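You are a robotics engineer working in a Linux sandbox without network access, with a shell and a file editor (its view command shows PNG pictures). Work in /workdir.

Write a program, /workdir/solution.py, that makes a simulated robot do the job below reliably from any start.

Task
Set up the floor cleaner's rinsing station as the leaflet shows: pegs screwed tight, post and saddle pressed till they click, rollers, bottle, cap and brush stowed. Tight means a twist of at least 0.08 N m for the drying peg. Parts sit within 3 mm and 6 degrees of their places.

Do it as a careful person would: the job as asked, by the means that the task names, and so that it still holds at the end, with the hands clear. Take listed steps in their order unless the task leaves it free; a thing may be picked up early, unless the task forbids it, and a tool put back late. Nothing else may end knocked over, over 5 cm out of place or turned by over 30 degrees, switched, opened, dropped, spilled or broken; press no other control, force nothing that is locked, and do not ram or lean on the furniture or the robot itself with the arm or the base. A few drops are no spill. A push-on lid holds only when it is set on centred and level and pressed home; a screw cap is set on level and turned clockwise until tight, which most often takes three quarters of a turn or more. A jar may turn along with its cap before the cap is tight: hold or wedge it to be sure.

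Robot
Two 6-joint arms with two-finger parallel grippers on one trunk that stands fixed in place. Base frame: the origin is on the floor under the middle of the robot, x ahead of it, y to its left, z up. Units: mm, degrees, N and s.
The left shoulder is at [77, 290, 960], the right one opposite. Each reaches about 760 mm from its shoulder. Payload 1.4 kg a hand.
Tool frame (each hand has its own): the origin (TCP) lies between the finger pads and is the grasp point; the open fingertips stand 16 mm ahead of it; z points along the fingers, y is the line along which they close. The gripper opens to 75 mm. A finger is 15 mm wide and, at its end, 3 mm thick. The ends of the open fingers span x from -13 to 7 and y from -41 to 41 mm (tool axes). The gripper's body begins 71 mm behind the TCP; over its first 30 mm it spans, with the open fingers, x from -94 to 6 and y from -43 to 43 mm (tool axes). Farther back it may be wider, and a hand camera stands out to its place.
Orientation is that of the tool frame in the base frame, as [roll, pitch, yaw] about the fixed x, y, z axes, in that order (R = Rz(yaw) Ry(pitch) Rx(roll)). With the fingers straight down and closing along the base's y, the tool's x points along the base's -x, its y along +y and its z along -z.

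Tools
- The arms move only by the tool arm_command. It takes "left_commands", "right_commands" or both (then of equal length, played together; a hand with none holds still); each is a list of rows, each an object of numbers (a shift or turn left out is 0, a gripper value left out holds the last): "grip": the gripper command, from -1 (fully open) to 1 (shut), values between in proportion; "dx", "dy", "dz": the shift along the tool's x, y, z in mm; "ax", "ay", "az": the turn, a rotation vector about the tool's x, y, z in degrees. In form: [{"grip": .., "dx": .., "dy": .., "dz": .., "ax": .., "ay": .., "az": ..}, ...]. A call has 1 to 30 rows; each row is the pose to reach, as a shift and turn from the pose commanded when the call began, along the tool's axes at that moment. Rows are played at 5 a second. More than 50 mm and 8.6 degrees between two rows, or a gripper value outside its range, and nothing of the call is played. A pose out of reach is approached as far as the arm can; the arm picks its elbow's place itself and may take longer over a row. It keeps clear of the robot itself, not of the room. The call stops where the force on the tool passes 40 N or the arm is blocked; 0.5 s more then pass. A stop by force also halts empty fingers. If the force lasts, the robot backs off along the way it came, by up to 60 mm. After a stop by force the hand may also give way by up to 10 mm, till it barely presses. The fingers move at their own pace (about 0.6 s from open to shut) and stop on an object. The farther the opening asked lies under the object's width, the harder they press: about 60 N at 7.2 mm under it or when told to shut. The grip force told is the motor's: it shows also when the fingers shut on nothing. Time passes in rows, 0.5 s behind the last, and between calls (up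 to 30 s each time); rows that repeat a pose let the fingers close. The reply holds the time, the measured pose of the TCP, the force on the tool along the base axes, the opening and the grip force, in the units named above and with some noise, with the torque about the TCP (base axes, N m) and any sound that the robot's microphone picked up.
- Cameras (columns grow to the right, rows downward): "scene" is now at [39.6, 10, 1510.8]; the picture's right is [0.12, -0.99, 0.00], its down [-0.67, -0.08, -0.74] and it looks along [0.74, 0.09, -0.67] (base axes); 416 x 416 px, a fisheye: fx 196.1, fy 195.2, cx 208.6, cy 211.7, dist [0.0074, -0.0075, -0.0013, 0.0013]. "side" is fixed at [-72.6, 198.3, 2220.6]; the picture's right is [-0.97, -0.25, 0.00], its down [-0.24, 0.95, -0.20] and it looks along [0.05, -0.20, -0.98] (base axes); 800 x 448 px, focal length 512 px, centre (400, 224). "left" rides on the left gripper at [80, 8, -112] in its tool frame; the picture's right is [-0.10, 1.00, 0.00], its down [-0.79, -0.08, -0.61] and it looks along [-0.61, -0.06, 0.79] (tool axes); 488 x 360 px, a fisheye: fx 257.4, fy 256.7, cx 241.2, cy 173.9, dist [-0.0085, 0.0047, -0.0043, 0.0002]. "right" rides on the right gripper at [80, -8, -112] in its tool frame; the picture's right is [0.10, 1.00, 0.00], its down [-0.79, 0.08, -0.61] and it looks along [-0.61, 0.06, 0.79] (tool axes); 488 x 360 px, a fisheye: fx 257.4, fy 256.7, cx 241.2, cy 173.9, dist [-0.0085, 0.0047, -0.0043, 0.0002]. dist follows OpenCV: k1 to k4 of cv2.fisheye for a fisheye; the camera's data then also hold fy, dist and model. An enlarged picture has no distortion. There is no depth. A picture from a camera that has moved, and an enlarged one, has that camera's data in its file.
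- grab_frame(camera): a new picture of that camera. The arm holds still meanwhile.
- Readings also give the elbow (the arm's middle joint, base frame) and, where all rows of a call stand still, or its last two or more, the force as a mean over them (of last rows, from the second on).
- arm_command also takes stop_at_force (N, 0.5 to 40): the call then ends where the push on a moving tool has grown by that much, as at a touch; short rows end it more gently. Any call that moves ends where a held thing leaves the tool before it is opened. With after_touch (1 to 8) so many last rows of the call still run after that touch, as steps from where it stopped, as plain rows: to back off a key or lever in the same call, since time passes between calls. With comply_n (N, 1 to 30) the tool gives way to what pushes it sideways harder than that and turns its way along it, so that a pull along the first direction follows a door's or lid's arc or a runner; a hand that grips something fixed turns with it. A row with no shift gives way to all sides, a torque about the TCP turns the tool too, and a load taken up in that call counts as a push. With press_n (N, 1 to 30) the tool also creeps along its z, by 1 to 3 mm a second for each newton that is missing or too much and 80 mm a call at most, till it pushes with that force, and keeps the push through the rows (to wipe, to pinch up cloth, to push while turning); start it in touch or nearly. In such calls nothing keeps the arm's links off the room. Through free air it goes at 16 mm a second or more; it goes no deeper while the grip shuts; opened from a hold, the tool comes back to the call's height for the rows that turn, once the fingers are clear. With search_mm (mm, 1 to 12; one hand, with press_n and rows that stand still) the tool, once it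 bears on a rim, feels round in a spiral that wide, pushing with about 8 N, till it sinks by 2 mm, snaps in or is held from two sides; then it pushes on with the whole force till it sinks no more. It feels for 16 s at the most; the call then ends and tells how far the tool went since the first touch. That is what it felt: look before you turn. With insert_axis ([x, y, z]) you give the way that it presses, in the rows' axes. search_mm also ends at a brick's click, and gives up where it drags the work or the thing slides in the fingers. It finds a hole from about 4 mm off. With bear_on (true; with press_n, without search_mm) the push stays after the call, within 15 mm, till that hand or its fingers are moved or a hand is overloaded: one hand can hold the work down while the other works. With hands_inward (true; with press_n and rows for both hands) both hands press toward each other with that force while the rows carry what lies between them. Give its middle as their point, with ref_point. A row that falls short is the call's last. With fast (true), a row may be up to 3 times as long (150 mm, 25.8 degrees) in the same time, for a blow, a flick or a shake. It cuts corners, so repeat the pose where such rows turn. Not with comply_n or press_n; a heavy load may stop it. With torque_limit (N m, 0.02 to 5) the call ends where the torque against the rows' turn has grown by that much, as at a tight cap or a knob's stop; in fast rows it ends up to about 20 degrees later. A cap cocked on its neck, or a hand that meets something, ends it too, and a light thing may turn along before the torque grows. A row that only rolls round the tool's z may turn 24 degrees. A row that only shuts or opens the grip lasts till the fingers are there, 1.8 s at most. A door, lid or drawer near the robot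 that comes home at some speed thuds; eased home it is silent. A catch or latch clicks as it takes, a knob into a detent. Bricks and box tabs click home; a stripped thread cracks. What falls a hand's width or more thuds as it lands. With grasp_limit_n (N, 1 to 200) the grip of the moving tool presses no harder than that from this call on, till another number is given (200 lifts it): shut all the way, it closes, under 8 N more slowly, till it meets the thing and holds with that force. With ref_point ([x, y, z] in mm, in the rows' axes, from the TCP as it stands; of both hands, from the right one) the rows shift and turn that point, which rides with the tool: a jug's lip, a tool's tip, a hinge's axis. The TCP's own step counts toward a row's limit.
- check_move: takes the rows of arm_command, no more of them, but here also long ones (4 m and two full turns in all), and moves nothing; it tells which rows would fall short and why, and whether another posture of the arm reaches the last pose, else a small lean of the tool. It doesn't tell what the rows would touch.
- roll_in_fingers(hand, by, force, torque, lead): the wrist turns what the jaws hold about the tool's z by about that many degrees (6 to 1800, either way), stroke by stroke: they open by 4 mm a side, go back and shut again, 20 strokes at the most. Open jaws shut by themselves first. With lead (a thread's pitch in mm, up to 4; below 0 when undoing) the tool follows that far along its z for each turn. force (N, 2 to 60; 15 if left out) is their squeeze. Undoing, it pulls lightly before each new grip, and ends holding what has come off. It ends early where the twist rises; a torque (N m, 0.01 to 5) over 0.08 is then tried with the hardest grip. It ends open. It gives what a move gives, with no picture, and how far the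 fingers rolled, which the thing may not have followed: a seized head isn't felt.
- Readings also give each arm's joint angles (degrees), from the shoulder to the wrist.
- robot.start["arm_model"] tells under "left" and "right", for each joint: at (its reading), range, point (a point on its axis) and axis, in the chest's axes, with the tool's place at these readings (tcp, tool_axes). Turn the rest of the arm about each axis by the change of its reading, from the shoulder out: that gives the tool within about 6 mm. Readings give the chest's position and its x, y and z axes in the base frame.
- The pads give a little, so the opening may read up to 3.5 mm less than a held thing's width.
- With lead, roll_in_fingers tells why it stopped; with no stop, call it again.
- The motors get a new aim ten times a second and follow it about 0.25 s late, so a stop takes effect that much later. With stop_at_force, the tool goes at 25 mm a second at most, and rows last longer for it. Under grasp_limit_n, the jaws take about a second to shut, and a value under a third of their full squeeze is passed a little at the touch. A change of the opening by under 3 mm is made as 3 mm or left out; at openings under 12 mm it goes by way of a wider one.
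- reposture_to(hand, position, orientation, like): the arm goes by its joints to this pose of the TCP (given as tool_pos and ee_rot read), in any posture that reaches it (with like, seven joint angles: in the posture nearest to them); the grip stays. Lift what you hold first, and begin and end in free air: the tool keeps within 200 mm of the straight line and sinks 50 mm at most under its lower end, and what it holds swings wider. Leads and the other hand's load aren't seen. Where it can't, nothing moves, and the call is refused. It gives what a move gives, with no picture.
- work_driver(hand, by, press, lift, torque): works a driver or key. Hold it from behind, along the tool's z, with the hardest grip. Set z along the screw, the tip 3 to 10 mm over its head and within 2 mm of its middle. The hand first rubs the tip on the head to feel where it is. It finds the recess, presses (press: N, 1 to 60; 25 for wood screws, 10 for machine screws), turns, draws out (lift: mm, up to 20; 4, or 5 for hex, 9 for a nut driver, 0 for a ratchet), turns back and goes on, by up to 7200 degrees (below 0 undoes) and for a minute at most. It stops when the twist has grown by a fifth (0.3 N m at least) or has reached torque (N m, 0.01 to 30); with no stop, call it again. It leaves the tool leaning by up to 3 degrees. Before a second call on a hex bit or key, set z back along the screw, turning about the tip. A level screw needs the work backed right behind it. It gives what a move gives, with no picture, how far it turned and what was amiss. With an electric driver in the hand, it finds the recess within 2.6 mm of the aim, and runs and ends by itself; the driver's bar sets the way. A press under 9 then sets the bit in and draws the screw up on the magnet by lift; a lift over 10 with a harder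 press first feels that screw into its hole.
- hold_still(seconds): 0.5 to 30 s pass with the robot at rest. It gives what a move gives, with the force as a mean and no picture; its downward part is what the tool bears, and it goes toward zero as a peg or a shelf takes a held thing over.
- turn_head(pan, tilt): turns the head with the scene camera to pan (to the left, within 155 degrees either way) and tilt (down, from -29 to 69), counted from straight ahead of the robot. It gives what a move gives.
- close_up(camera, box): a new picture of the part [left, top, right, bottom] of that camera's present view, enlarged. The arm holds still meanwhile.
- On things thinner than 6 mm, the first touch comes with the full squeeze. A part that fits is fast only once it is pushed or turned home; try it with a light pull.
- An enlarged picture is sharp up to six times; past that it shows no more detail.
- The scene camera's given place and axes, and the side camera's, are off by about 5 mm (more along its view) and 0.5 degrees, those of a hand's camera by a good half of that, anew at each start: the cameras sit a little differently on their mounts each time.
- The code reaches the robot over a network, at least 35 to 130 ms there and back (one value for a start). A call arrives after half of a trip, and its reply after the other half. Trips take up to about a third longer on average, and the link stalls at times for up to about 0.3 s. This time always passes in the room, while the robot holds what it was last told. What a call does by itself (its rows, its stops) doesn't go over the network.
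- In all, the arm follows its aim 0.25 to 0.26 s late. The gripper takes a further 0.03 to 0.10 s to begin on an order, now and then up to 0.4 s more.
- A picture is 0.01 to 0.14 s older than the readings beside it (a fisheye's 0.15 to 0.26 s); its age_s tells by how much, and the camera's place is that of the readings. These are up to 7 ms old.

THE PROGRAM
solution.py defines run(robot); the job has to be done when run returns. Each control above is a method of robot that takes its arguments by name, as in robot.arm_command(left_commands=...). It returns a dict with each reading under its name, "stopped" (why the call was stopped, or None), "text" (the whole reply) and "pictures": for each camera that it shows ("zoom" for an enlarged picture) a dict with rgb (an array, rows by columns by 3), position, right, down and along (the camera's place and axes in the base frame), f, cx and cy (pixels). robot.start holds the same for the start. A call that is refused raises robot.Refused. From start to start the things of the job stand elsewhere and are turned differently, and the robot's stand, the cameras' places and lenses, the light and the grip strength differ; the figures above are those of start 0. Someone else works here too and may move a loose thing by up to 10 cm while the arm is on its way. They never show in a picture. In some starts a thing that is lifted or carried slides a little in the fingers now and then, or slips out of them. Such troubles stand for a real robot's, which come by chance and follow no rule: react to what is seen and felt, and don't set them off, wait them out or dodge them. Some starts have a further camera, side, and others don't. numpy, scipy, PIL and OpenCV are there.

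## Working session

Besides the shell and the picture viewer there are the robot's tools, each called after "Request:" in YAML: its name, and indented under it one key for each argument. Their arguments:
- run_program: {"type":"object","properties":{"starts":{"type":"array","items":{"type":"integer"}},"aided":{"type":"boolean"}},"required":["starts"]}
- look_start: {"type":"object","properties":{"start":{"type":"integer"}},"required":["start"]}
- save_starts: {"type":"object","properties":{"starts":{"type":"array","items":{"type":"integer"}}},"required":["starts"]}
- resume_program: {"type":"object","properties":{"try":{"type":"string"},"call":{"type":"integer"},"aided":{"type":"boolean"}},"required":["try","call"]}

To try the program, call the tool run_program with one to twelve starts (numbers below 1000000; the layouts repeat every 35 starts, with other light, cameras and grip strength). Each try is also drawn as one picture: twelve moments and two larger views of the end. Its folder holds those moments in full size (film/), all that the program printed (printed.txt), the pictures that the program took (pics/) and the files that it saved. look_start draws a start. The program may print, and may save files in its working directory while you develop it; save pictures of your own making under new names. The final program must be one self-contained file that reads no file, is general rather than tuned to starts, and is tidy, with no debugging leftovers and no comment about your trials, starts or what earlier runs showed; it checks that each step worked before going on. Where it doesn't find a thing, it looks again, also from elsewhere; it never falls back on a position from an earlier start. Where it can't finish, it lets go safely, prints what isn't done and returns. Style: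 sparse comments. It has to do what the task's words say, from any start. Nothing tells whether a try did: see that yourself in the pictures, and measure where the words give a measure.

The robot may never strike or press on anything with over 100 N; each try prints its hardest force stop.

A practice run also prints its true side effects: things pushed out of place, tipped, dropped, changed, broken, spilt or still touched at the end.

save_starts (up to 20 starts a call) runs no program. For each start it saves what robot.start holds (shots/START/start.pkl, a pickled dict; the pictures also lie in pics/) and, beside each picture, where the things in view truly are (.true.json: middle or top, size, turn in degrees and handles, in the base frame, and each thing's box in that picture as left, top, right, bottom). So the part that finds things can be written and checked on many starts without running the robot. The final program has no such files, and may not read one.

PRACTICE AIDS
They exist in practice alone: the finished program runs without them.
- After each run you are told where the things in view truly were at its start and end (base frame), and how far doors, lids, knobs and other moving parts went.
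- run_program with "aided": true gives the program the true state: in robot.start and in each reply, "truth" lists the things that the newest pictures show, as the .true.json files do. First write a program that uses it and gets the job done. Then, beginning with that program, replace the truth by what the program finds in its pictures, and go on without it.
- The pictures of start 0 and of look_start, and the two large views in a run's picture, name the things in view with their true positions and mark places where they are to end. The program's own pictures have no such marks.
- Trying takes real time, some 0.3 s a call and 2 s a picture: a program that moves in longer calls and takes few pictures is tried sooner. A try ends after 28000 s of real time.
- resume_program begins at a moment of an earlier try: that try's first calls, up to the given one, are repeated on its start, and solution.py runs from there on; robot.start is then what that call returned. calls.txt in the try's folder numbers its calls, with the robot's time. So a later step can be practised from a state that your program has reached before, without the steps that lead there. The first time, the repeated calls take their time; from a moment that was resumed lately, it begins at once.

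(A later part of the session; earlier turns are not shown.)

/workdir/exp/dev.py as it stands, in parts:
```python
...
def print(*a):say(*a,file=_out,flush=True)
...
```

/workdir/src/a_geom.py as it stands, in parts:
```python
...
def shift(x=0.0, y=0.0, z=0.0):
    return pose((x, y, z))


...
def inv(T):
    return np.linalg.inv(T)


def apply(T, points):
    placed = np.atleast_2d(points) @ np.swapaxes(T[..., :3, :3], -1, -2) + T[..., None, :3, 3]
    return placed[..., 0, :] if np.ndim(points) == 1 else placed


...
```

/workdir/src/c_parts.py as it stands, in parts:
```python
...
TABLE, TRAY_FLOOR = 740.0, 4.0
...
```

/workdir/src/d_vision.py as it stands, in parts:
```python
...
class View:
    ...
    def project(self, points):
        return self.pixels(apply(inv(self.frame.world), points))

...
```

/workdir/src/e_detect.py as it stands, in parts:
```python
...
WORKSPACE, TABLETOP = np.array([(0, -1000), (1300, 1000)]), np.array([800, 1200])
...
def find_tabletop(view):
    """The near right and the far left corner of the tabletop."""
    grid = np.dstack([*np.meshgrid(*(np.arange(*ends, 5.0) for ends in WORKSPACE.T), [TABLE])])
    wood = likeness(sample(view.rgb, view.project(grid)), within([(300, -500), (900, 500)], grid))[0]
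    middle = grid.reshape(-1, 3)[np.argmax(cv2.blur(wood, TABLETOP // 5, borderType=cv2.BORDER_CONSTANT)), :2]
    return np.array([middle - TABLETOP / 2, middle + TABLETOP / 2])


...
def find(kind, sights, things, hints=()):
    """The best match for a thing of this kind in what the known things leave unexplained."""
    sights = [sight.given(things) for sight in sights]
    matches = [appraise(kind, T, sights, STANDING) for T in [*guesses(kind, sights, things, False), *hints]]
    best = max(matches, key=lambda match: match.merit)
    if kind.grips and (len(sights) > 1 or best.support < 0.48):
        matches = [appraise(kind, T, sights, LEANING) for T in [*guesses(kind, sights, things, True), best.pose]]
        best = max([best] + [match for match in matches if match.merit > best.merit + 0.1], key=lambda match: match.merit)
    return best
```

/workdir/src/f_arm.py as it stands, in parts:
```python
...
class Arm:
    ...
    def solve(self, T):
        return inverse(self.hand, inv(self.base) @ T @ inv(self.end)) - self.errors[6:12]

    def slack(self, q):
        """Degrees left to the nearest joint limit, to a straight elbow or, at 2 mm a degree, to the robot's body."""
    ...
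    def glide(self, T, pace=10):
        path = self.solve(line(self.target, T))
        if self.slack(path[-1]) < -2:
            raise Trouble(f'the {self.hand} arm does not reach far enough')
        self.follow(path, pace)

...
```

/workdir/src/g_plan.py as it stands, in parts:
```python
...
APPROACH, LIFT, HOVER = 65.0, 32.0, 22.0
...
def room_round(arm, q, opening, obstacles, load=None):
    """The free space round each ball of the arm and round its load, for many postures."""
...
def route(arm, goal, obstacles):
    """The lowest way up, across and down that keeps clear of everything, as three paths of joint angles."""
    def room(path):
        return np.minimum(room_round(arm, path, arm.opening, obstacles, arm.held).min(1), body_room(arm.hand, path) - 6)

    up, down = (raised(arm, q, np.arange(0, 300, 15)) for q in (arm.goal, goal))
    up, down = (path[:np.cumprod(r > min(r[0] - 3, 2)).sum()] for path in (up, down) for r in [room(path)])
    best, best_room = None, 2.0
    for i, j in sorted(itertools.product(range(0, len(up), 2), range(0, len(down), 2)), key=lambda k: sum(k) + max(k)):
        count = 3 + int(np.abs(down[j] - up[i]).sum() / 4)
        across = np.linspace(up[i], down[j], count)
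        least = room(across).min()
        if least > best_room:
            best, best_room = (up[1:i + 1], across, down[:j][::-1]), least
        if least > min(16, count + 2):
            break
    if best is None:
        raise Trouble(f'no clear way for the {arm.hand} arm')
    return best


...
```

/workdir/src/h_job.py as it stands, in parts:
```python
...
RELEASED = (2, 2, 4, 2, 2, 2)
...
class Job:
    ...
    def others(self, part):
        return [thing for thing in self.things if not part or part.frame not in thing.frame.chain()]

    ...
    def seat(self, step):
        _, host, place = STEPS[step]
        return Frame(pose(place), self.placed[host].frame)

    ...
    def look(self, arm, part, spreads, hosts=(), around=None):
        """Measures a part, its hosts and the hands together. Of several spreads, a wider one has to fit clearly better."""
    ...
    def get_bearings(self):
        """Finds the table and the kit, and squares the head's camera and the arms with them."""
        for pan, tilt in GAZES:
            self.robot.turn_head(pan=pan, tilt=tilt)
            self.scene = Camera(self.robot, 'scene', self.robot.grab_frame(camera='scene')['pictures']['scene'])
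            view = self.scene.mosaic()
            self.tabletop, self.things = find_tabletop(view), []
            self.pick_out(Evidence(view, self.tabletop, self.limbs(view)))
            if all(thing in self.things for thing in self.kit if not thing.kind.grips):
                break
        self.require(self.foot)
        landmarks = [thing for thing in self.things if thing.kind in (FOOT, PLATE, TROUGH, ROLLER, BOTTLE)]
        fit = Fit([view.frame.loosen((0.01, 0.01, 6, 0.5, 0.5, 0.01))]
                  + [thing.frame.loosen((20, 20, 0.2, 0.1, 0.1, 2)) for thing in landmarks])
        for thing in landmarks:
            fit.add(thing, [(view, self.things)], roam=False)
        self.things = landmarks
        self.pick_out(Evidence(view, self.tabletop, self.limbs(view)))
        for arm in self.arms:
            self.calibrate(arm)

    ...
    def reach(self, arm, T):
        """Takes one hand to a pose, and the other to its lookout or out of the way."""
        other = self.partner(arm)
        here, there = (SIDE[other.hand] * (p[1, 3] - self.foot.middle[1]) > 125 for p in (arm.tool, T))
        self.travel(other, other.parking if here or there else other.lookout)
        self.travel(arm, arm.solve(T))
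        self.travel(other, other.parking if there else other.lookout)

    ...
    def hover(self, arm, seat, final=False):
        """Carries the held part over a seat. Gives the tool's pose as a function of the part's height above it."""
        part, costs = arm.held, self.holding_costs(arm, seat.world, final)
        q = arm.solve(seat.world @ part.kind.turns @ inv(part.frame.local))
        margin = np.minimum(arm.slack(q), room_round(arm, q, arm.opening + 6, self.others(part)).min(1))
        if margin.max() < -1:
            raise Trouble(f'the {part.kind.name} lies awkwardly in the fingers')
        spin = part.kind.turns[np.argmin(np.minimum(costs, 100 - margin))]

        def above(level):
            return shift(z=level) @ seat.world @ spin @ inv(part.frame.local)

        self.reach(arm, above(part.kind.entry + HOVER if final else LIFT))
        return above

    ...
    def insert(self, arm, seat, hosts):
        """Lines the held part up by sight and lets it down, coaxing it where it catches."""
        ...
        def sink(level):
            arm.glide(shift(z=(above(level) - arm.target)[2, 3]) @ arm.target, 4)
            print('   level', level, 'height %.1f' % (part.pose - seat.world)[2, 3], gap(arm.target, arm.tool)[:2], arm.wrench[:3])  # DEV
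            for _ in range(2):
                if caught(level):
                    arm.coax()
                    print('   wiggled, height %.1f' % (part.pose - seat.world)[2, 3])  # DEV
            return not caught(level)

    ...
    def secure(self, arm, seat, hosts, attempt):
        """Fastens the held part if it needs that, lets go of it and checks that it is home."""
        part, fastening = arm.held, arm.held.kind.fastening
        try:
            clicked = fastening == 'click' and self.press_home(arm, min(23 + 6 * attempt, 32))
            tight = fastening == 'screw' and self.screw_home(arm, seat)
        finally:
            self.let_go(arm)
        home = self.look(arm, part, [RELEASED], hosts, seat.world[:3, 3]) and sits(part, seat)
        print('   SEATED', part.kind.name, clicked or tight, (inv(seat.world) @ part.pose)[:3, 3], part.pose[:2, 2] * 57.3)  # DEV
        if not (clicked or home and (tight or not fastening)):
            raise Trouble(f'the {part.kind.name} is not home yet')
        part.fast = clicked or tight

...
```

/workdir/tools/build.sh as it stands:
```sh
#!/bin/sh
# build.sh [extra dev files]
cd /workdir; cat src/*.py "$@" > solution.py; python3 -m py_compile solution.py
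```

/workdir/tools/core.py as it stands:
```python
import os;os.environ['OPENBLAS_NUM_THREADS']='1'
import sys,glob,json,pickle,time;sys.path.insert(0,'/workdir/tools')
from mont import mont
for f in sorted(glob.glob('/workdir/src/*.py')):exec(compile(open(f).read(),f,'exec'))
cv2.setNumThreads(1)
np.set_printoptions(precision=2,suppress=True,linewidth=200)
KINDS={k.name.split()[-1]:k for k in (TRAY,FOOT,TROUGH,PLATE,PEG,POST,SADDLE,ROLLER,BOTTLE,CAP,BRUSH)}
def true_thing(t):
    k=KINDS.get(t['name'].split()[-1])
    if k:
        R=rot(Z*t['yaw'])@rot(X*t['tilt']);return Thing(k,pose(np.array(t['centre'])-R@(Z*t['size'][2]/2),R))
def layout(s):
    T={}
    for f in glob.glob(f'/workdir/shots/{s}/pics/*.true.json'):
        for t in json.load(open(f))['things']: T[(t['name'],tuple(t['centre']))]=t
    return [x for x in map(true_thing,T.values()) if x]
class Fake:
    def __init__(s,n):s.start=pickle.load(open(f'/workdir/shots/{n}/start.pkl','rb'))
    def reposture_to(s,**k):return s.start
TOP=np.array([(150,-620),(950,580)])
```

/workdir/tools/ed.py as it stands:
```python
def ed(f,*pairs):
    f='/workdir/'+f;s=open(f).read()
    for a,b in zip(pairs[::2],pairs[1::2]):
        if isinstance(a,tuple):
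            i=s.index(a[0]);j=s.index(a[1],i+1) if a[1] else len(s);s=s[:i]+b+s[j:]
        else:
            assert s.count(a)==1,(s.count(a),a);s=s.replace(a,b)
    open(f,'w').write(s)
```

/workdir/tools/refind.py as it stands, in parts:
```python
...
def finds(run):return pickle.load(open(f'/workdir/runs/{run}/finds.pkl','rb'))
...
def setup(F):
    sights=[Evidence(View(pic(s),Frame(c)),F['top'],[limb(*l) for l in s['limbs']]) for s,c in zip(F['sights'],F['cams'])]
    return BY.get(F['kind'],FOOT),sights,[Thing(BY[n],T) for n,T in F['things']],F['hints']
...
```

```bash
cd /workdir && cat > /tmp/s.py <<'E'
import sys;sys.path.insert(0,'/workdir/tools')
from refind import *
FF=finds('021_start108');kind,sights,things,hints=setup(FF[22]);v=sights[0].view;im=v.rgb[...,::-1].copy();top=FF[22]['top'];print(top)
c=np.array([(top[0,0],top[0,1],TABLE),(top[0,0],top[1,1],TABLE),(top[1,0],top[1,1],TABLE),(top[1,0],top[0,1],TABLE)])
cv2.polylines(im,[v.project(c).astype(int)],True,(0,0,255),1)
cv2.imwrite('/workdir/v/a.png',im)
E
./py /tmp/s.py; grep -n "STEP 7" runs/021_start113/dev.txt; sed -n '/STEP 7/,/STEP 8/p' runs/021_start113/dev.txt | cut -c1-230;  grep -B12 -A4 "no way to take the rinsing" runs/021_start113/dev.txt | cut -c1-200
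```

```text
[[ 220. -550.]
 [1020.  650.]]
182:STEP 7 roller 697
187:STEP 7 roller 730
196:STEP 7 roller 771
214:STEP 7 roller 839
STEP 7 roller 697
 look47 [703] t1213 r roller ok roH72 roS70 d [-0.8, 0.8, -0.1, 0.0, 0.3, 0.1] arm [0.7, 1.7, 0.4] 0.8 host [] cpu0.2
Looking again: the right arm does not reach far enough
 look48 [718] t1239 r roller* ok roH77 roS20 d [-0.3, -1.1, 1.3, 0.1, 0.4, 0.0] arm [-1.1, -0.0, -4.0] 0.5 host [] cpu0.3
 confirm tra 153/109/63/72 tra 179/98/62/100 foo 164/41/58/100 lea 128/107/79/70 pla 96/57/71/61 tro 70/27/53/56 rol 59/23/60/54 bot 104/35/66/100 cap 74/53/62/43 bru 85/38/68/90 cpu2
STEP 7 roller 730
Looking again: the right arm does not reach far enough
 look49 [738] t1282 r roller* ok roH77 roS19 d [0.8, 0.4, -0.8, -0.1, -0.1, 0.6] arm [0.2, -0.8, -1.2] 0.2 host [] cpu0.3
 look50 [748] t1299 r roller* ok trS66 roH74 roS70 d [-0.1, 0.0, 0.1, -0.0, -0.2, 0.0] arm [1.0, 1.0, 4.1] 0.6 host [0.4] cpu0.4
 look51 [753] t1303 r roller* ok trH70 trS68 roH72 roS72 d [0.0, -0.0, -0.0, 0.0, -0.0, -0.0] arm [-0.1, 0.7, 0.2] 0.1 host [2.6] cpu0.4
 look52 [758] t1309 r roller ok roH76 roS69 d [-1.1, 0.5, -0.0, 0.1, 0.2, -0.2] arm [-0.1, -1.4, -0.6] 0.2 host [] cpu0.1
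 find55 [769] 1 roller 127/39/73/100 [ 571. -280.  813.] [0.   0.01 1.  ] err 6 cpu1
 find56 [771] 2 roller 125/44/70/100 [ 571. -280.  813.] [0.   0.01 1.  ] err 6 cpu2
 confirm tra 158/107/62/76 tra 176/98/61/100 foo 163/44/57/100 lea 139/109/80/74 pla 100/62/72/61 tro 68/22/53/56 rol 106/28/67/100 bot 106/35/67/100 cap 75/54/63/43 bru 91/40/68/93 cpu5
STEP 7 roller 771
 look53 [778] t1347 r roller ok roH74 roS70 d [-0.9, 0.6, -0.3, -0.0, 0.4, 0.6] arm [-0.3, 0.7, 0.9] 0.1 host [] cpu0.2
 look54 [797] t1374 r roller* ok foS62 foW67 peW44 roH75 roS63 roW65 d [25.6, -0.8, 9.3, -1.7, -1.4, -2.0] arm [0.3, 0.4, -2.7] 0.4 host [0.5, 0.6] cpu0.9
 look55 [805] t1380 r roller* ok foS62 foW68 peW74 roH77 roS69 roW67 d [-0.1, 0.1, 0.2, 0.1, 0.1, 0.0] arm [0.8, -1.5, -1.2] 0.2 host [0.2, 0.2] cpu0.9
   level 70 height 75.0 [-0.3 -1. ] [ 1.2  1.9 -0.4]
   wiggled, height 40.3
   level -3 height 22.3 [5.61 3.81] [6.2 6.5 1.7]
   wiggled, height 16.8
   wiggled, height 8.9
 look56 [823] t1410 r roller ok foS61 foW65 roH49 roS45 roW26 d [4.2, 1.0, -4.2, -1.1, 0.1, 0.4] arm [-0.1, 1.0, 2.4] 0.3 host [0.9, 0.0] cpu0.3
   SEATED roller False [  5.25 -12.38   4.56] [6.56 3.02]
Looking again: the roller is not home yet
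  survey: GONE rol -104/-76/10/100 [ 610. -163.  812.] err 146
 find57 [834] 1 roller 127/37/73/100 [571. 148. 840.] [0. 0. 1.] err 8 cpu1
 find58 [834] 1 roller 86/41/53/100 [695. -52. 768.] [0.06 1.   0.  ] err 10 cpu1
 find59 [836] 2 roller 108/40/64/100 [695. -52. 768.] [ 0.07  1.   -0.  ] err 10 cpu2
 find60 [839] 2 roller 122/34/74/100 [571. 148. 840.] [0. 0. 1.] err 8 cpu3
 confirm tra 167/106/61/84 tra 172/98/59/100 foo 146/40/55/94 lea 123/109/65/74 pla 102/65/72/62 tro 70/28/52/57 rol -104/-76/10/100 bot 105/35/66/100 cap 73/54/61/43 bru 94/41/70/93 cpu9
STEP 7 roller 839
 confirm tra 171/107/60/89 tra 172/98/59/100 foo 161/42/57/100 lea 136/108/79/75 pla 102/64/72/62 tro 66/25/51/56 rol 125/38/72/100 rol 83/41/52/100 bot 107/35/67/100 cap 74/56/62/42 bru 92/40/69/93 cpu2
STEP 8 roller 848
 find41 [83] 2 drying peg 97/54/63/91 [ 379. -172.  791.] [0. 0. 1.] err 5 cpu2
 find42 [85] 2 brush 79/34/59/100 [ 496. -302.  811.] [ 0.01 -0.    1.  ] err 7 cpu3
 find43 [87] 2 bottle 116/42/70/100 [ 364. -296.  805.] [0.01 0.   1.  ] err 5 cpu3
 find44 [89] 2 roller 138/49/74/100 [ 572. -281.  813.] [0.   0.01 1.  ] err 7 cpu4
 find45 [91] 2 drying peg 101/43/70/100 [ 384. -237.  791.] [0.01 0.   1.  ] err 6 cpu2
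 find46 [93] 2 roller 116/37/69/100 [ 610. -163.  812.] [0.01 0.   1.  ] err 7 cpu2
 find47 [96] 2 parking post 111/26/70/100 [580. 333. 759.] [-0.99  0.13  0.  ] err 10 cpu4
 find48 [98] 2 scrubbing plate 155/65/74/100 [470. 367. 771.] [ 0. -0.  1.] err 10 cpu2
 find49 [100] 2 rinsing trough 133/56/66/97 [386. 379. 753.] [-0.02 -0.01 -1.  ] err 14 cpu3
 find50 [102] 2 parking saddle 131/48/60/100 [620. 422. 758.] [-0.01  1.    0.  ] err 11 cpu5
 confirm tra 150/94/62/78 tra 135/87/67/54 foo 203/72/62/100 lea 140/110/80/74 cpu54
STEP 1 rinsing trough 102
Looking again: no way to take the rinsing trough to its place
 find51 [111] 1 rinsing trough 145/74/65/96 [386. 379. 753.] [-0.02 -0.01 -1.  ] err 14 cpu1
 find52 [113] 2 rinsing trough 144/65/60/100 [378. 374. 765.] [0.01 0.   1.  ] err 9 cpu3
 confirm tra 151/101/62/74 tra 135/86/67/54 foo 204/73/62/100 lea 140/110/80/74 pla 163/74/74/100 rol 137/51/71/100 rol 106/33/64/100 bot 102/36/64/100 pos 135/48/71/100 sad 122/54/52/100 cap 70/53/59
STEP 1 rinsing trough 113
```

View /workdir/v/a.png

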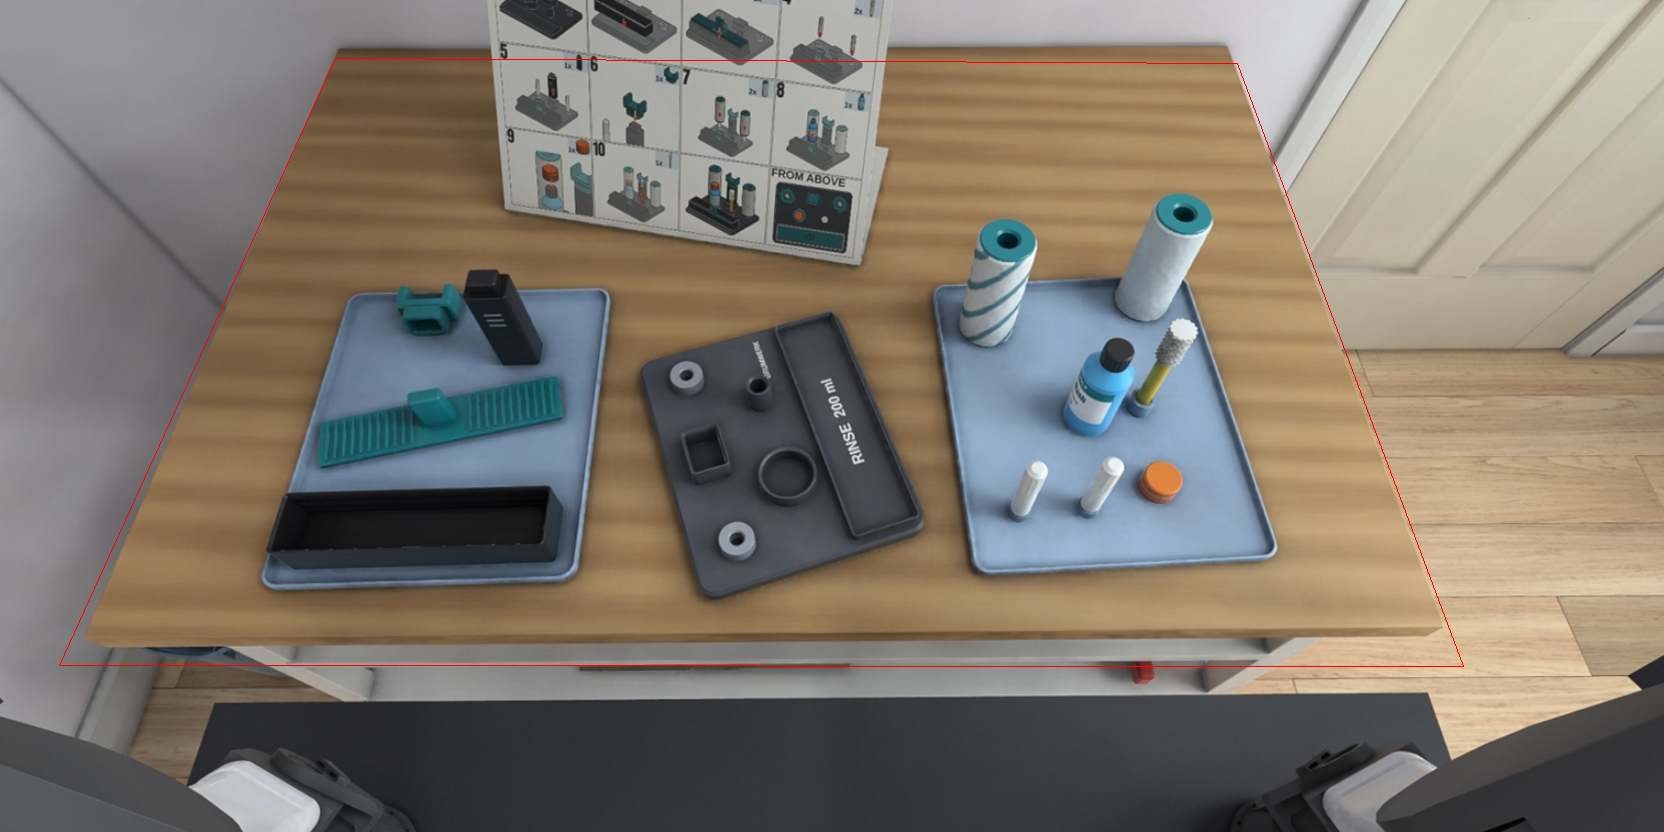

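```bash
cd /workdir && ./py tools/replay.py 021_start113 53 54 56 2>&1 | tail -8; sed -n 778,800p runs/021_start113/calls.txt | cut -c1-200
```

```text
53 roller True [0.73, 0.7] was [-1.99  5.94 -0.2 ] now [-2.89  6.5  -0.49] 0.2s
54 roller True [0.61, 0.68, 0.44, 0.76, 0.62, 0.68] was [-5.43  7.17 28.69] now [-5.5  6.3 -1.3] 0.8s
56 roller True [0.6, 0.65, 0.57, 0.38, 0.25] was [-16.47   2.67   6.13] now [-11.39   4.07  -1.01] 0.3s
778 1346.9 s close_up
779 1348.3 s arm_command
780 1350.4 s arm_command
781 1351.2 s arm_command
782 1352.1 s arm_command
783 1352.9 s arm_command
784 1353.7 s arm_command
785 1355.7 s arm_command
786 1357.8 s arm_command
787 1360.5 s arm_command
788 1365.6 s arm_command
789 1369.6 s arm_command
790 1370.7 s arm_command
791 1371.7 s arm_command
792 1372.5 s arm_command
793 1373.3 s arm_command
794 1374.2 s arm_command
795 1374.3 s close_up
796 1374.4 s close_up
797 1374.6 s close_up
798 1376.8 s arm_command
799 1377.6 s arm_command
800 1378.5 s arm_command
```

View /workdir/v/a.png

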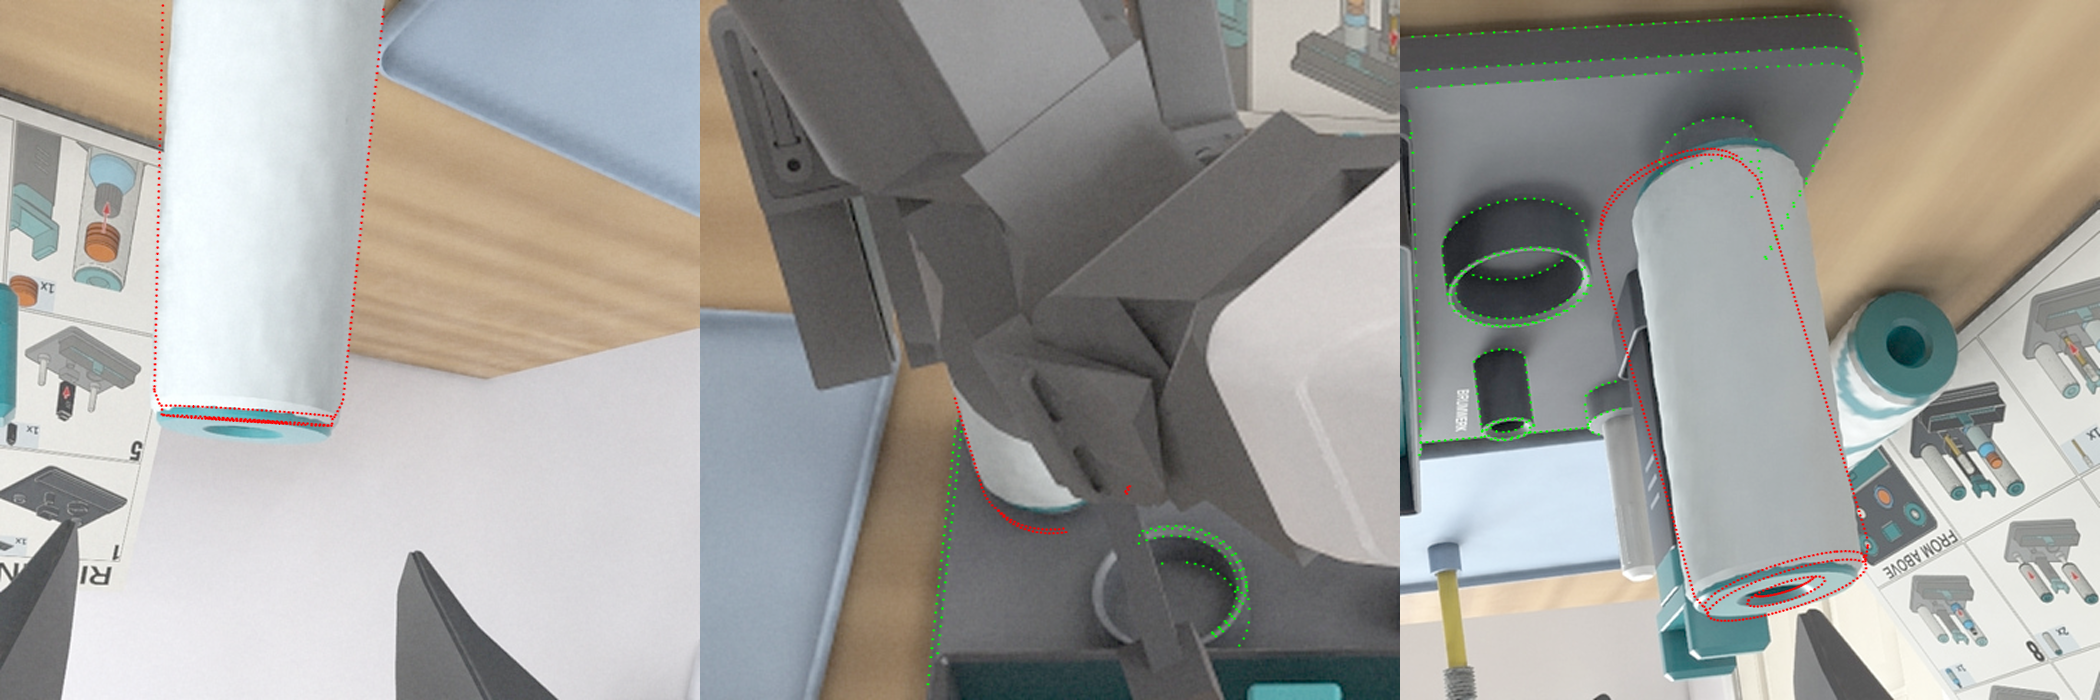

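```bash
cd /workdir && cat > /tmp/e.py <<'E'
import sys;sys.path.insert(0,'/workdir/tools')
from ed import ed
ed('src/e_detect.py','''"""The near right and the far left corner of the tabletop."""''','''"""The near right and the far left corner of the tabletop, a little inside its edges."""''',
 "return np.array([middle - TABLETOP / 2, middle + TABLETOP / 2])","return middle + np.outer([-1, 1], TABLETOP / 2 - 18)",
 '''        best = max([best] + [match for match in matches if match.merit > best.merit + 0.1], key=lambda match: match.merit)
''','''        better = [match for match in matches
                  if match.merit > best.merit + 0.1 and apply(match.pose, kind.shape.outposts)[:, 2].min() > TABLE - 5]
        best = max(better, key=lambda match: match.merit, default=best)
''')
ed('src/h_job.py',"        self.things = landmarks\n","        self.tabletop, self.things = find_tabletop(view), landmarks\n",
'''        q = arm.solve(seat.world @ part.kind.turns @ inv(part.frame.local))
        margin = np.minimum(arm.slack(q), room_round(arm, q, arm.opening + 6, self.others(part)).min(1))
''','''        height = part.kind.entry + HOVER if final else LIFT
        low, high = (arm.solve(shift(z=z) @ seat.world @ part.kind.turns @ inv(part.frame.local)) for z in (0, height))
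        room = room_round(arm, low, arm.opening + 6, self.others(part)).min(1)
        margin = np.min([arm.slack(low), arm.slack(high), room], axis=0)
''',"self.reach(arm, above(part.kind.entry + HOVER if final else LIFT))","self.reach(arm, above(height))",
'''        home = self.look(arm, part, [RELEASED]''','''        if not fastening:
            part.frame.local = seat.world
        home = self.look(arm, part, [RELEASED]''')
ed('src/g_plan.py','''        if least > best_room:''','''        if least > best_room + 1:''',"best, best_room = None, 2.0","best, best_room = None, 1.0",
"if least > min(16, count + 2):","if least > min(40 if arm.held else 16, 2 * count - 1):")
E
./py /tmp/e.py; cat tools/plantest.py; cat > /tmp/s.py <<'E'
import sys;sys.path.insert(0,'/workdir/tools')
from refind import *
ims=[]
for r in range(105,117):
    FF=finds(f'021_start{r}');kind,sights,things,hints=setup(FF[20]);v=sights[0].view;im=v.rgb[...,::-1].copy();top=find_tabletop(v);print(r,top.ravel(),FF[20]['top'].ravel())
    c=np.array([(top[0,0],top[0,1],TABLE),(top[0,0],top[1,1],TABLE),(top[1,0],top[1,1],TABLE),(top[1,0],top[0,1],TABLE)])
    cv2.polylines(im,[v.project(c).astype(int)],True,(0,0,255),3);ims.append(cv2.resize(im,None,fx=.35,fy=.35,interpolation=cv2.INTER_AREA))
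cv2.imwrite('/workdir/v/a.png',np.vstack([np.hstack(ims[i:i+3]) for i in range(0,12,3)]))
E
./py /tmp/s.py
```

```text
from core import *
for s in map(int,sys.argv[1:]):
    th=layout(s);R=Fake(s);arms=[Arm(R,h) for h in SIDE];t0=time.time()
    f=[t for t in th if t.kind is FOOT][0];th.append(Thing(LEAFLET,shift(max(t.middle[0] for t in th if t.kind is TRAY)+300,f.middle[1],TABLE)@LEAFLET.resting(LEAFLET.rests[0],-90,0)))
    th+=[Thing(SOCKET,pose(t.pose[:3,3])) for t in th if t.kind in SLENDER]
    trays=[t for t in th if t.kind is TRAY];done={0:[t for t in th if t.kind is FOOT][0]};out=[]
    for n,(kind,host,off) in STEPS.items():
        seat=done[host].pose@pose(off)
        c=[t for t in th if t.kind is kind and t not in done.values()]
        if not c:p=Thing(kind,seat);th.append(p);done[n]=p;continue
        p=c[0];o=kind.name.split()[-1][:4]+':'
        for k in range(4):
            try:arm,g,spot=next_move(arms,p,seat,TOP,[t for t in th if t is not p])
            except Trouble as e:o+='FAIL';break
            o+=f"{arm.hand[0].upper()}{angle_between(-Z,(p.pose@g.tool)[:3,2]):.0f}"+('r' if g.rolled else '')+('>' if spot is not None else '')
            if spot is None:break
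            p.frame.local=spot
        p.frame.local=seat;done[n]=p
        if 'FAIL' not in o:o+='(%.0f)'%grasp_costs(arm,kind,seat,grasp_table([tuple(g)]),[t for t in th if t is not p],True).min()
        out.append(o)
    print(s,done[0].middle[:2].round(),round(heading(done[0].pose[:3,0])),' '.join(out),'%.0fs'%(time.time()-t0),flush=True)
105 [ 253. -582. 1017.  582.] [ 235. -615. 1035.  585.]
106 [ 213. -537.  977.  627.] [ 185. -555.  985.  645.]
107 [ 258. -582. 1022.  582.] [ 240. -600. 1040.  600.]
108 [ 263. -532. 1027.  632.] [ 220. -550. 1020.  650.]
109 [ 208. -577.  972.  587.] [ 190. -600.  990.  600.]
110 [ 253. -482. 1017.  682.] [ 230. -500. 1030.  700.]
111 [ 308. -482. 1072.  682.] [ 295. -505. 1095.  695.]
112 [ 258. -582. 1022.  582.] [ 240. -585. 1040.  615.]
113 [ 298. -527. 1062.  637.] [ 265. -545. 1065.  655.]
114 [ 253. -627. 1017.  537.] [ 225. -645. 1025.  555.]
115 [ 213. -627.  977.  537.] [ 195. -650.  995.  550.]
116 [ 258. -537. 1022.  627.] [ 240. -565. 1040.  635.]
```

View /workdir/v/a.png

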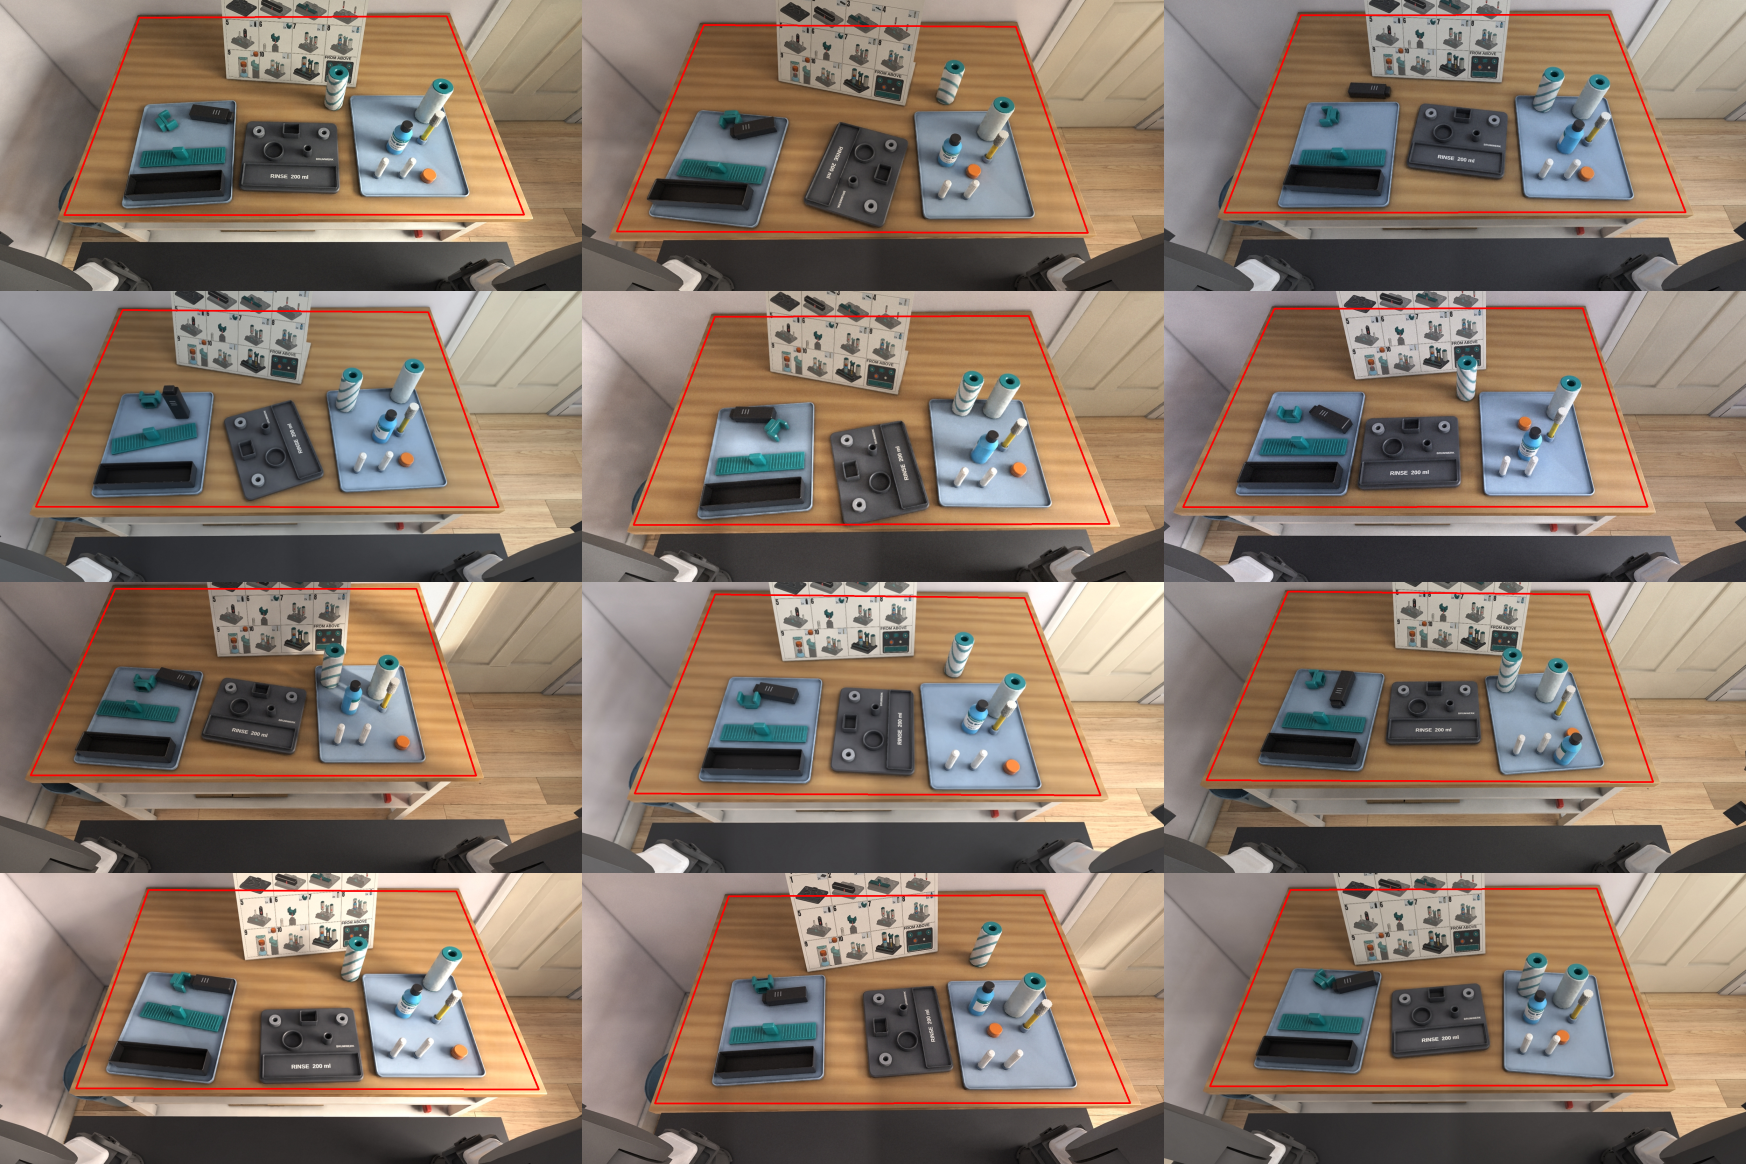

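```bash
cd /workdir && for d in runs/021_*; do awk -v d=$(basename $d) '/^STEP/{s=$2;o=""} /level/{o=o" L"$2":"$4} /wiggled/{o=o" w"$3} /SEATED/{if(o~/w/)print d,s,o, $0}' $d/dev.txt; done | cut -c1-200; for d in runs/021_*; do grep -c "stroke" $d/dev.txt; done | xargs; grep -h "SEATED.*\(peg\|post\|saddle\)" runs/021_*/dev.txt | awk '{print $3,$4}' | sort | uniq -c; grep -h "press" runs/021_*/dev.txt | grep snap | awk '{print $2}' | sort -n | uniq -c
```

```text
021_start105 1  L0:4.7 w0.5 L-3:0.7    SEATED rinsing trough False [-0.1  -0.23  0.27] [0.34 0.3 ]
021_start105 2  L28:33.4 w24.5 L-3:2.8    SEATED scrubbing plate False [ 0.36 -0.3   0.52] [0.12 0.49]
021_start105 3  L2:9.6 w7.2 L-3:6.1    SEATED drying peg True [ 0.02 -0.09  0.42] [0.32 0.09]
021_start105 5  L14:18.8 w4.3 L-3:3.8    SEATED parking post True [0.31 0.17 0.13] [0.38 0.2 ]
021_start105 6  L4.5:9.5 w3.1 L-3:3.0    SEATED parking saddle True [ 0.16 -0.12  0.16] [0.82 0.15]
021_start105 7  L70:73.6 w46.1 L-3:12.7 w3.3    SEATED roller False [-0.85 -0.04 -0.51] [0.43 0.21]
021_start105 9  L8:12.9 w-2.0 L-3:1.1    SEATED bottle False [ 0.6  -0.89  0.18] [ 0.48 -0.15]
021_start105 10  L9:12.4 w0.7 L-3:0.7    SEATED measuring cap False [1.13 0.05 1.44] [0.17 0.14]
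021_start106 2  L28:35.3 w27.3 L-3:3.4    SEATED scrubbing plate False [ 0.59 -1.06  0.47] [-0.46  0.02]
021_start106 6  L4.5:10.5 w4.0 L-3:3.9    SEATED parking saddle True [ 0.05 -0.43  0.21] [0.16 0.32]
021_start106 10  L9:13.3 w1.2 L-3:1.0    SEATED measuring cap False [-0.43  0.92  1.21] [-0.22  0.43]
021_start107 1  L0:6.1 w0.2 L-3:0.5    SEATED rinsing trough False [-1.06  0.05  0.07] [-0.25  0.22]
021_start107 3  L2:10.1 w6.5 L-3:6.0    SEATED drying peg True [ 0.03 -0.02  0.57] [-0.08  0.18]
021_start107 4  L2:9.2 w6.4 L-3:6.2    SEATED drying peg True [0.02 0.23 0.72] [-0.29  0.28]
021_start107 5  L14:22.3 w6.5 L-3:4.7    SEATED parking post True [0.3  0.49 0.22] [-0.13  0.11]
021_start107 6  L4.5:9.7 w2.3 L-3:2.3    SEATED parking saddle True [0.14 0.37 0.59] [-0.13 -0.01]
021_start107 7  L70:73.4 w40.9 L-3:8.0    SEATED roller False [-0.86 -0.21 -0.53] [0.17 0.16]
021_start107 9  L8:12.7 w-1.3 L-3:1.6    SEATED bottle False [ 0.5  -0.02 -0.11] [-0.1  -0.15]
021_start107 11  L22:26.6 w11.8 L-3:-1.2    SEATED brush False [-0.34  0.68  0.41] [-0.8  -0.09]
021_start109 1  L0:6.8 w-0.0 L-3:1.4    SEATED rinsing trough False [-0.56 -0.16  0.19] [-0.24  0.76]
021_start109 4  L2:8.3 w6.0 L-3:4.9    SEATED drying peg True [ 0.15 -0.07  0.42] [-0.17  0.12]
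021_start109 8  L70:74.6 w55.1 L-3:4.6    SEATED roller False [-1.01 -0.38 -0.13] [-0.1   0.09]
021_start110 1  L0:4.9 w-0.6 L-3:-0.1    SEATED rinsing trough False [-0.13 -0.47  0.28] [0.1  0.19]
021_start110 2  L28:33.0 w25.5 L-3:1.8    SEATED scrubbing plate False [-0.84 -0.95  0.35] [0.5  0.36]
021_start110 3  L2:9.9 w7.2 L-3:6.4    SEATED drying peg True [0.01 0.01 0.39] [0.07 0.12]
021_start110 5  L14:20.4 w9.8 L-3:3.8    SEATED parking post True [0.06 0.07 0.33] [ 0.03 -0.02]
021_start110 7  L70:76.3 w43.3 L-3:17.3 w6.4    SEATED roller False [ 3.43 -9.08  6.38] [4.02 1.74]
021_start110 8  L70:75.7 w48.2 L-3:11.9 w9.2 w3.9    SEATED roller False [-0.26  0.11 -0.05] [0.32 0.19]
021_start110 9  L8:12.6 w4.3 L-3:4.3    SEATED bottle False [-0.87  0.13 -0.45] [ 0.25 -0.04]
021_start110 10  L9:15.2 w3.6 L-3:2.7    SEATED measuring cap False [-1.7   1.03  0.54] [0.18 0.05]
021_start111 1  L0:6.0 w0.3 L-3:0.4    SEATED rinsing trough False [0.93 0.04 0.13] [-0.6   0.15]
021_start111 2  L28:34.9 w22.8 L-3:1.9    SEATED scrubbing plate False [0.03 0.   1.  ] [-0.39  0.21]
021_start111 5  L14:23.3 w10.2 L-3:5.3 w2.2    SEATED parking post True [-0.49 -1.13  0.34] [ 0.18 -0.18]
021_start111 6  L4.5:13.2 w4.1 L-3:4.1    SEATED parking saddle True [0.3  0.23 0.38] [-0.19  0.11]
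021_start111 9  L8:13.3 w-0.8 L-3:2.2    SEATED bottle False [ 0.49 -0.49  0.29] [0.04 0.27]
021_start111 10  L9:12.4 w2.8 L-3:2.2    SEATED measuring cap False [ 0.14 -0.24  1.29] [-0.16  0.26]
021_start111 11  L22:28.2 w9.6 L-3:3.9    SEATED brush False [-0.68  0.48  0.29] [-0.54 -0.07]
021_start112 1  L0:3.2 w1.5 L-3:1.3    SEATED rinsing trough False [ 0.34 -0.49  0.35] [-0.68  0.71]
021_start112 2  L28:31.3 w11.9 L-3:1.9    SEATED scrubbing plate False [-0.71 -0.9   0.24] [-0.9   0.72]
021_start112 8  L70:73.1 w41.7 L-3:10.7 w1.3    SEATED roller False [0.17 1.41 0.14] [-0.61 -0.08]
021_start112 9  L8:16.1 w3.8 L-3:3.8    SEATED bottle False [-0.23 -0.76  0.39] [-0.62  0.15]
021_start112 11  L22:27.5 w6.4 L-3:-0.9    SEATED brush False [-0.14  0.29  0.44] [-1.05 -0.09]
021_start113 1  L0:4.9 w-0.1 L-3:-0.2    SEATED rinsing trough False [-1.93 -0.35 -1.64] [ 0.53 -0.13]
021_start113 3  L2:9.3 w6.6 L-3:5.9    SEATED drying peg True [-0.01  0.09  0.43] [0.6  0.16]
021_start113 4  L2:11.5 w6.0 L-3:6.0    SEATED drying peg True [-0.04  0.19  0.4 ] [0.61 0.17]
021_start113 6  L4.5:9.8 w3.3 L-3:3.1    SEATED parking saddle True [-0.04 -0.05  0.22] [ 0.98 -0.02]
021_start113 7  L70:75.0 w40.3 L-3:22.3 w16.8 w8.9    SEATED roller False [  5.25 -12.38   4.56] [6.56 3.02]
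021_start114 5  L14:20.6 w5.1 L-3:3.1    SEATED parking post True [ 0.16 -0.13  0.17] [ 0.42 -0.07]
021_start114 6  L4.5:10.6 w3.7 L-3:3.8    SEATED parking saddle True [-0.03  0.09  0.42] [ 0.44 -0.17]
021_start114 10  L9:13.1 w6.3 L-3:5.8 w2.1    SEATED measuring cap False [-0.43 -0.63  1.35] [0.14 0.37]
021_start115 1  L0:5.3 w-0.3 L-3:1.8    SEATED rinsing trough False [ 0.01 -0.42 -0.38] [-0.25 -0.22]
021_start115 5  L14:22.2 w8.8 L-3:4.8    SEATED parking post True [ 0.67 -0.25  0.81] [-0.41  0.42]
021_start115 6  L4.5:9.8 w2.5 L-3:1.8    SEATED parking saddle True [-0.23  1.2   1.33] [-0.23  0.61]
021_start115 8  L70:74.4 w49.9 L-3:0.3    SEATED roller False [-1.29 -0.63 -0.3 ] [0.02 0.18]
021_start115 11  L22:28.6 w18.2 L-3:3.0    SEATED brush False [-0.27  0.08  0.26] [-0.42 -0.28]
021_start116 1  L0:5.8 w-0.5 L-3:0.3    SEATED rinsing trough False [-1.06 -0.09 -0.2 ] [0.22 0.2 ]
021_start116 3  L2:10.4 w6.7 L-3:6.2    SEATED drying peg True [0.05 0.18 0.56] [0.12 0.2 ]
021_start116 4  L2:10.2 w6.9 L-3:6.3    SEATED drying peg True [-0.08  0.18  0.39] [0.24 0.03]
021_start116 6  L4.5:13.0 w2.6 L-3:2.6    SEATED parking saddle True [ 0.05 -0.03  0.4 ] [0.56 0.05]
021_start116 7  L70:73.7 w45.8 L-3:7.7    SEATED roller False [-0.31 -0.5   0.2 ] [0.42 0.09]
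021_start116 9  L8:13.9 w-0.8 L-3:1.0    SEATED bottle False [ 0.57 -1.17 -0.04] [0.62 0.19]
021_start116 10  L9:16.2 w1.2 L-3:0.6    SEATED measuring cap False [0.49 0.3  1.25] [0.2  0.18]
28 26 28 0 27 26 28 33 30 26 26 27
     22 peg True
     11 post True
     11 saddle True
     22 16
```

```bash
cd /workdir && cat > /tmp/e.py <<'E'
import sys;sys.path.insert(0,'/workdir/tools')
from ed import ed
ed('src/h_job.py',"arm.glide(shift(z=(above(level) - arm.target)[2, 3]) @ arm.target, 4)","arm.glide(above(level), 4)")
E
./py /tmp/e.py; tools/build.sh exp/dev.py exp/t2.py
```

```text
(no output)
```

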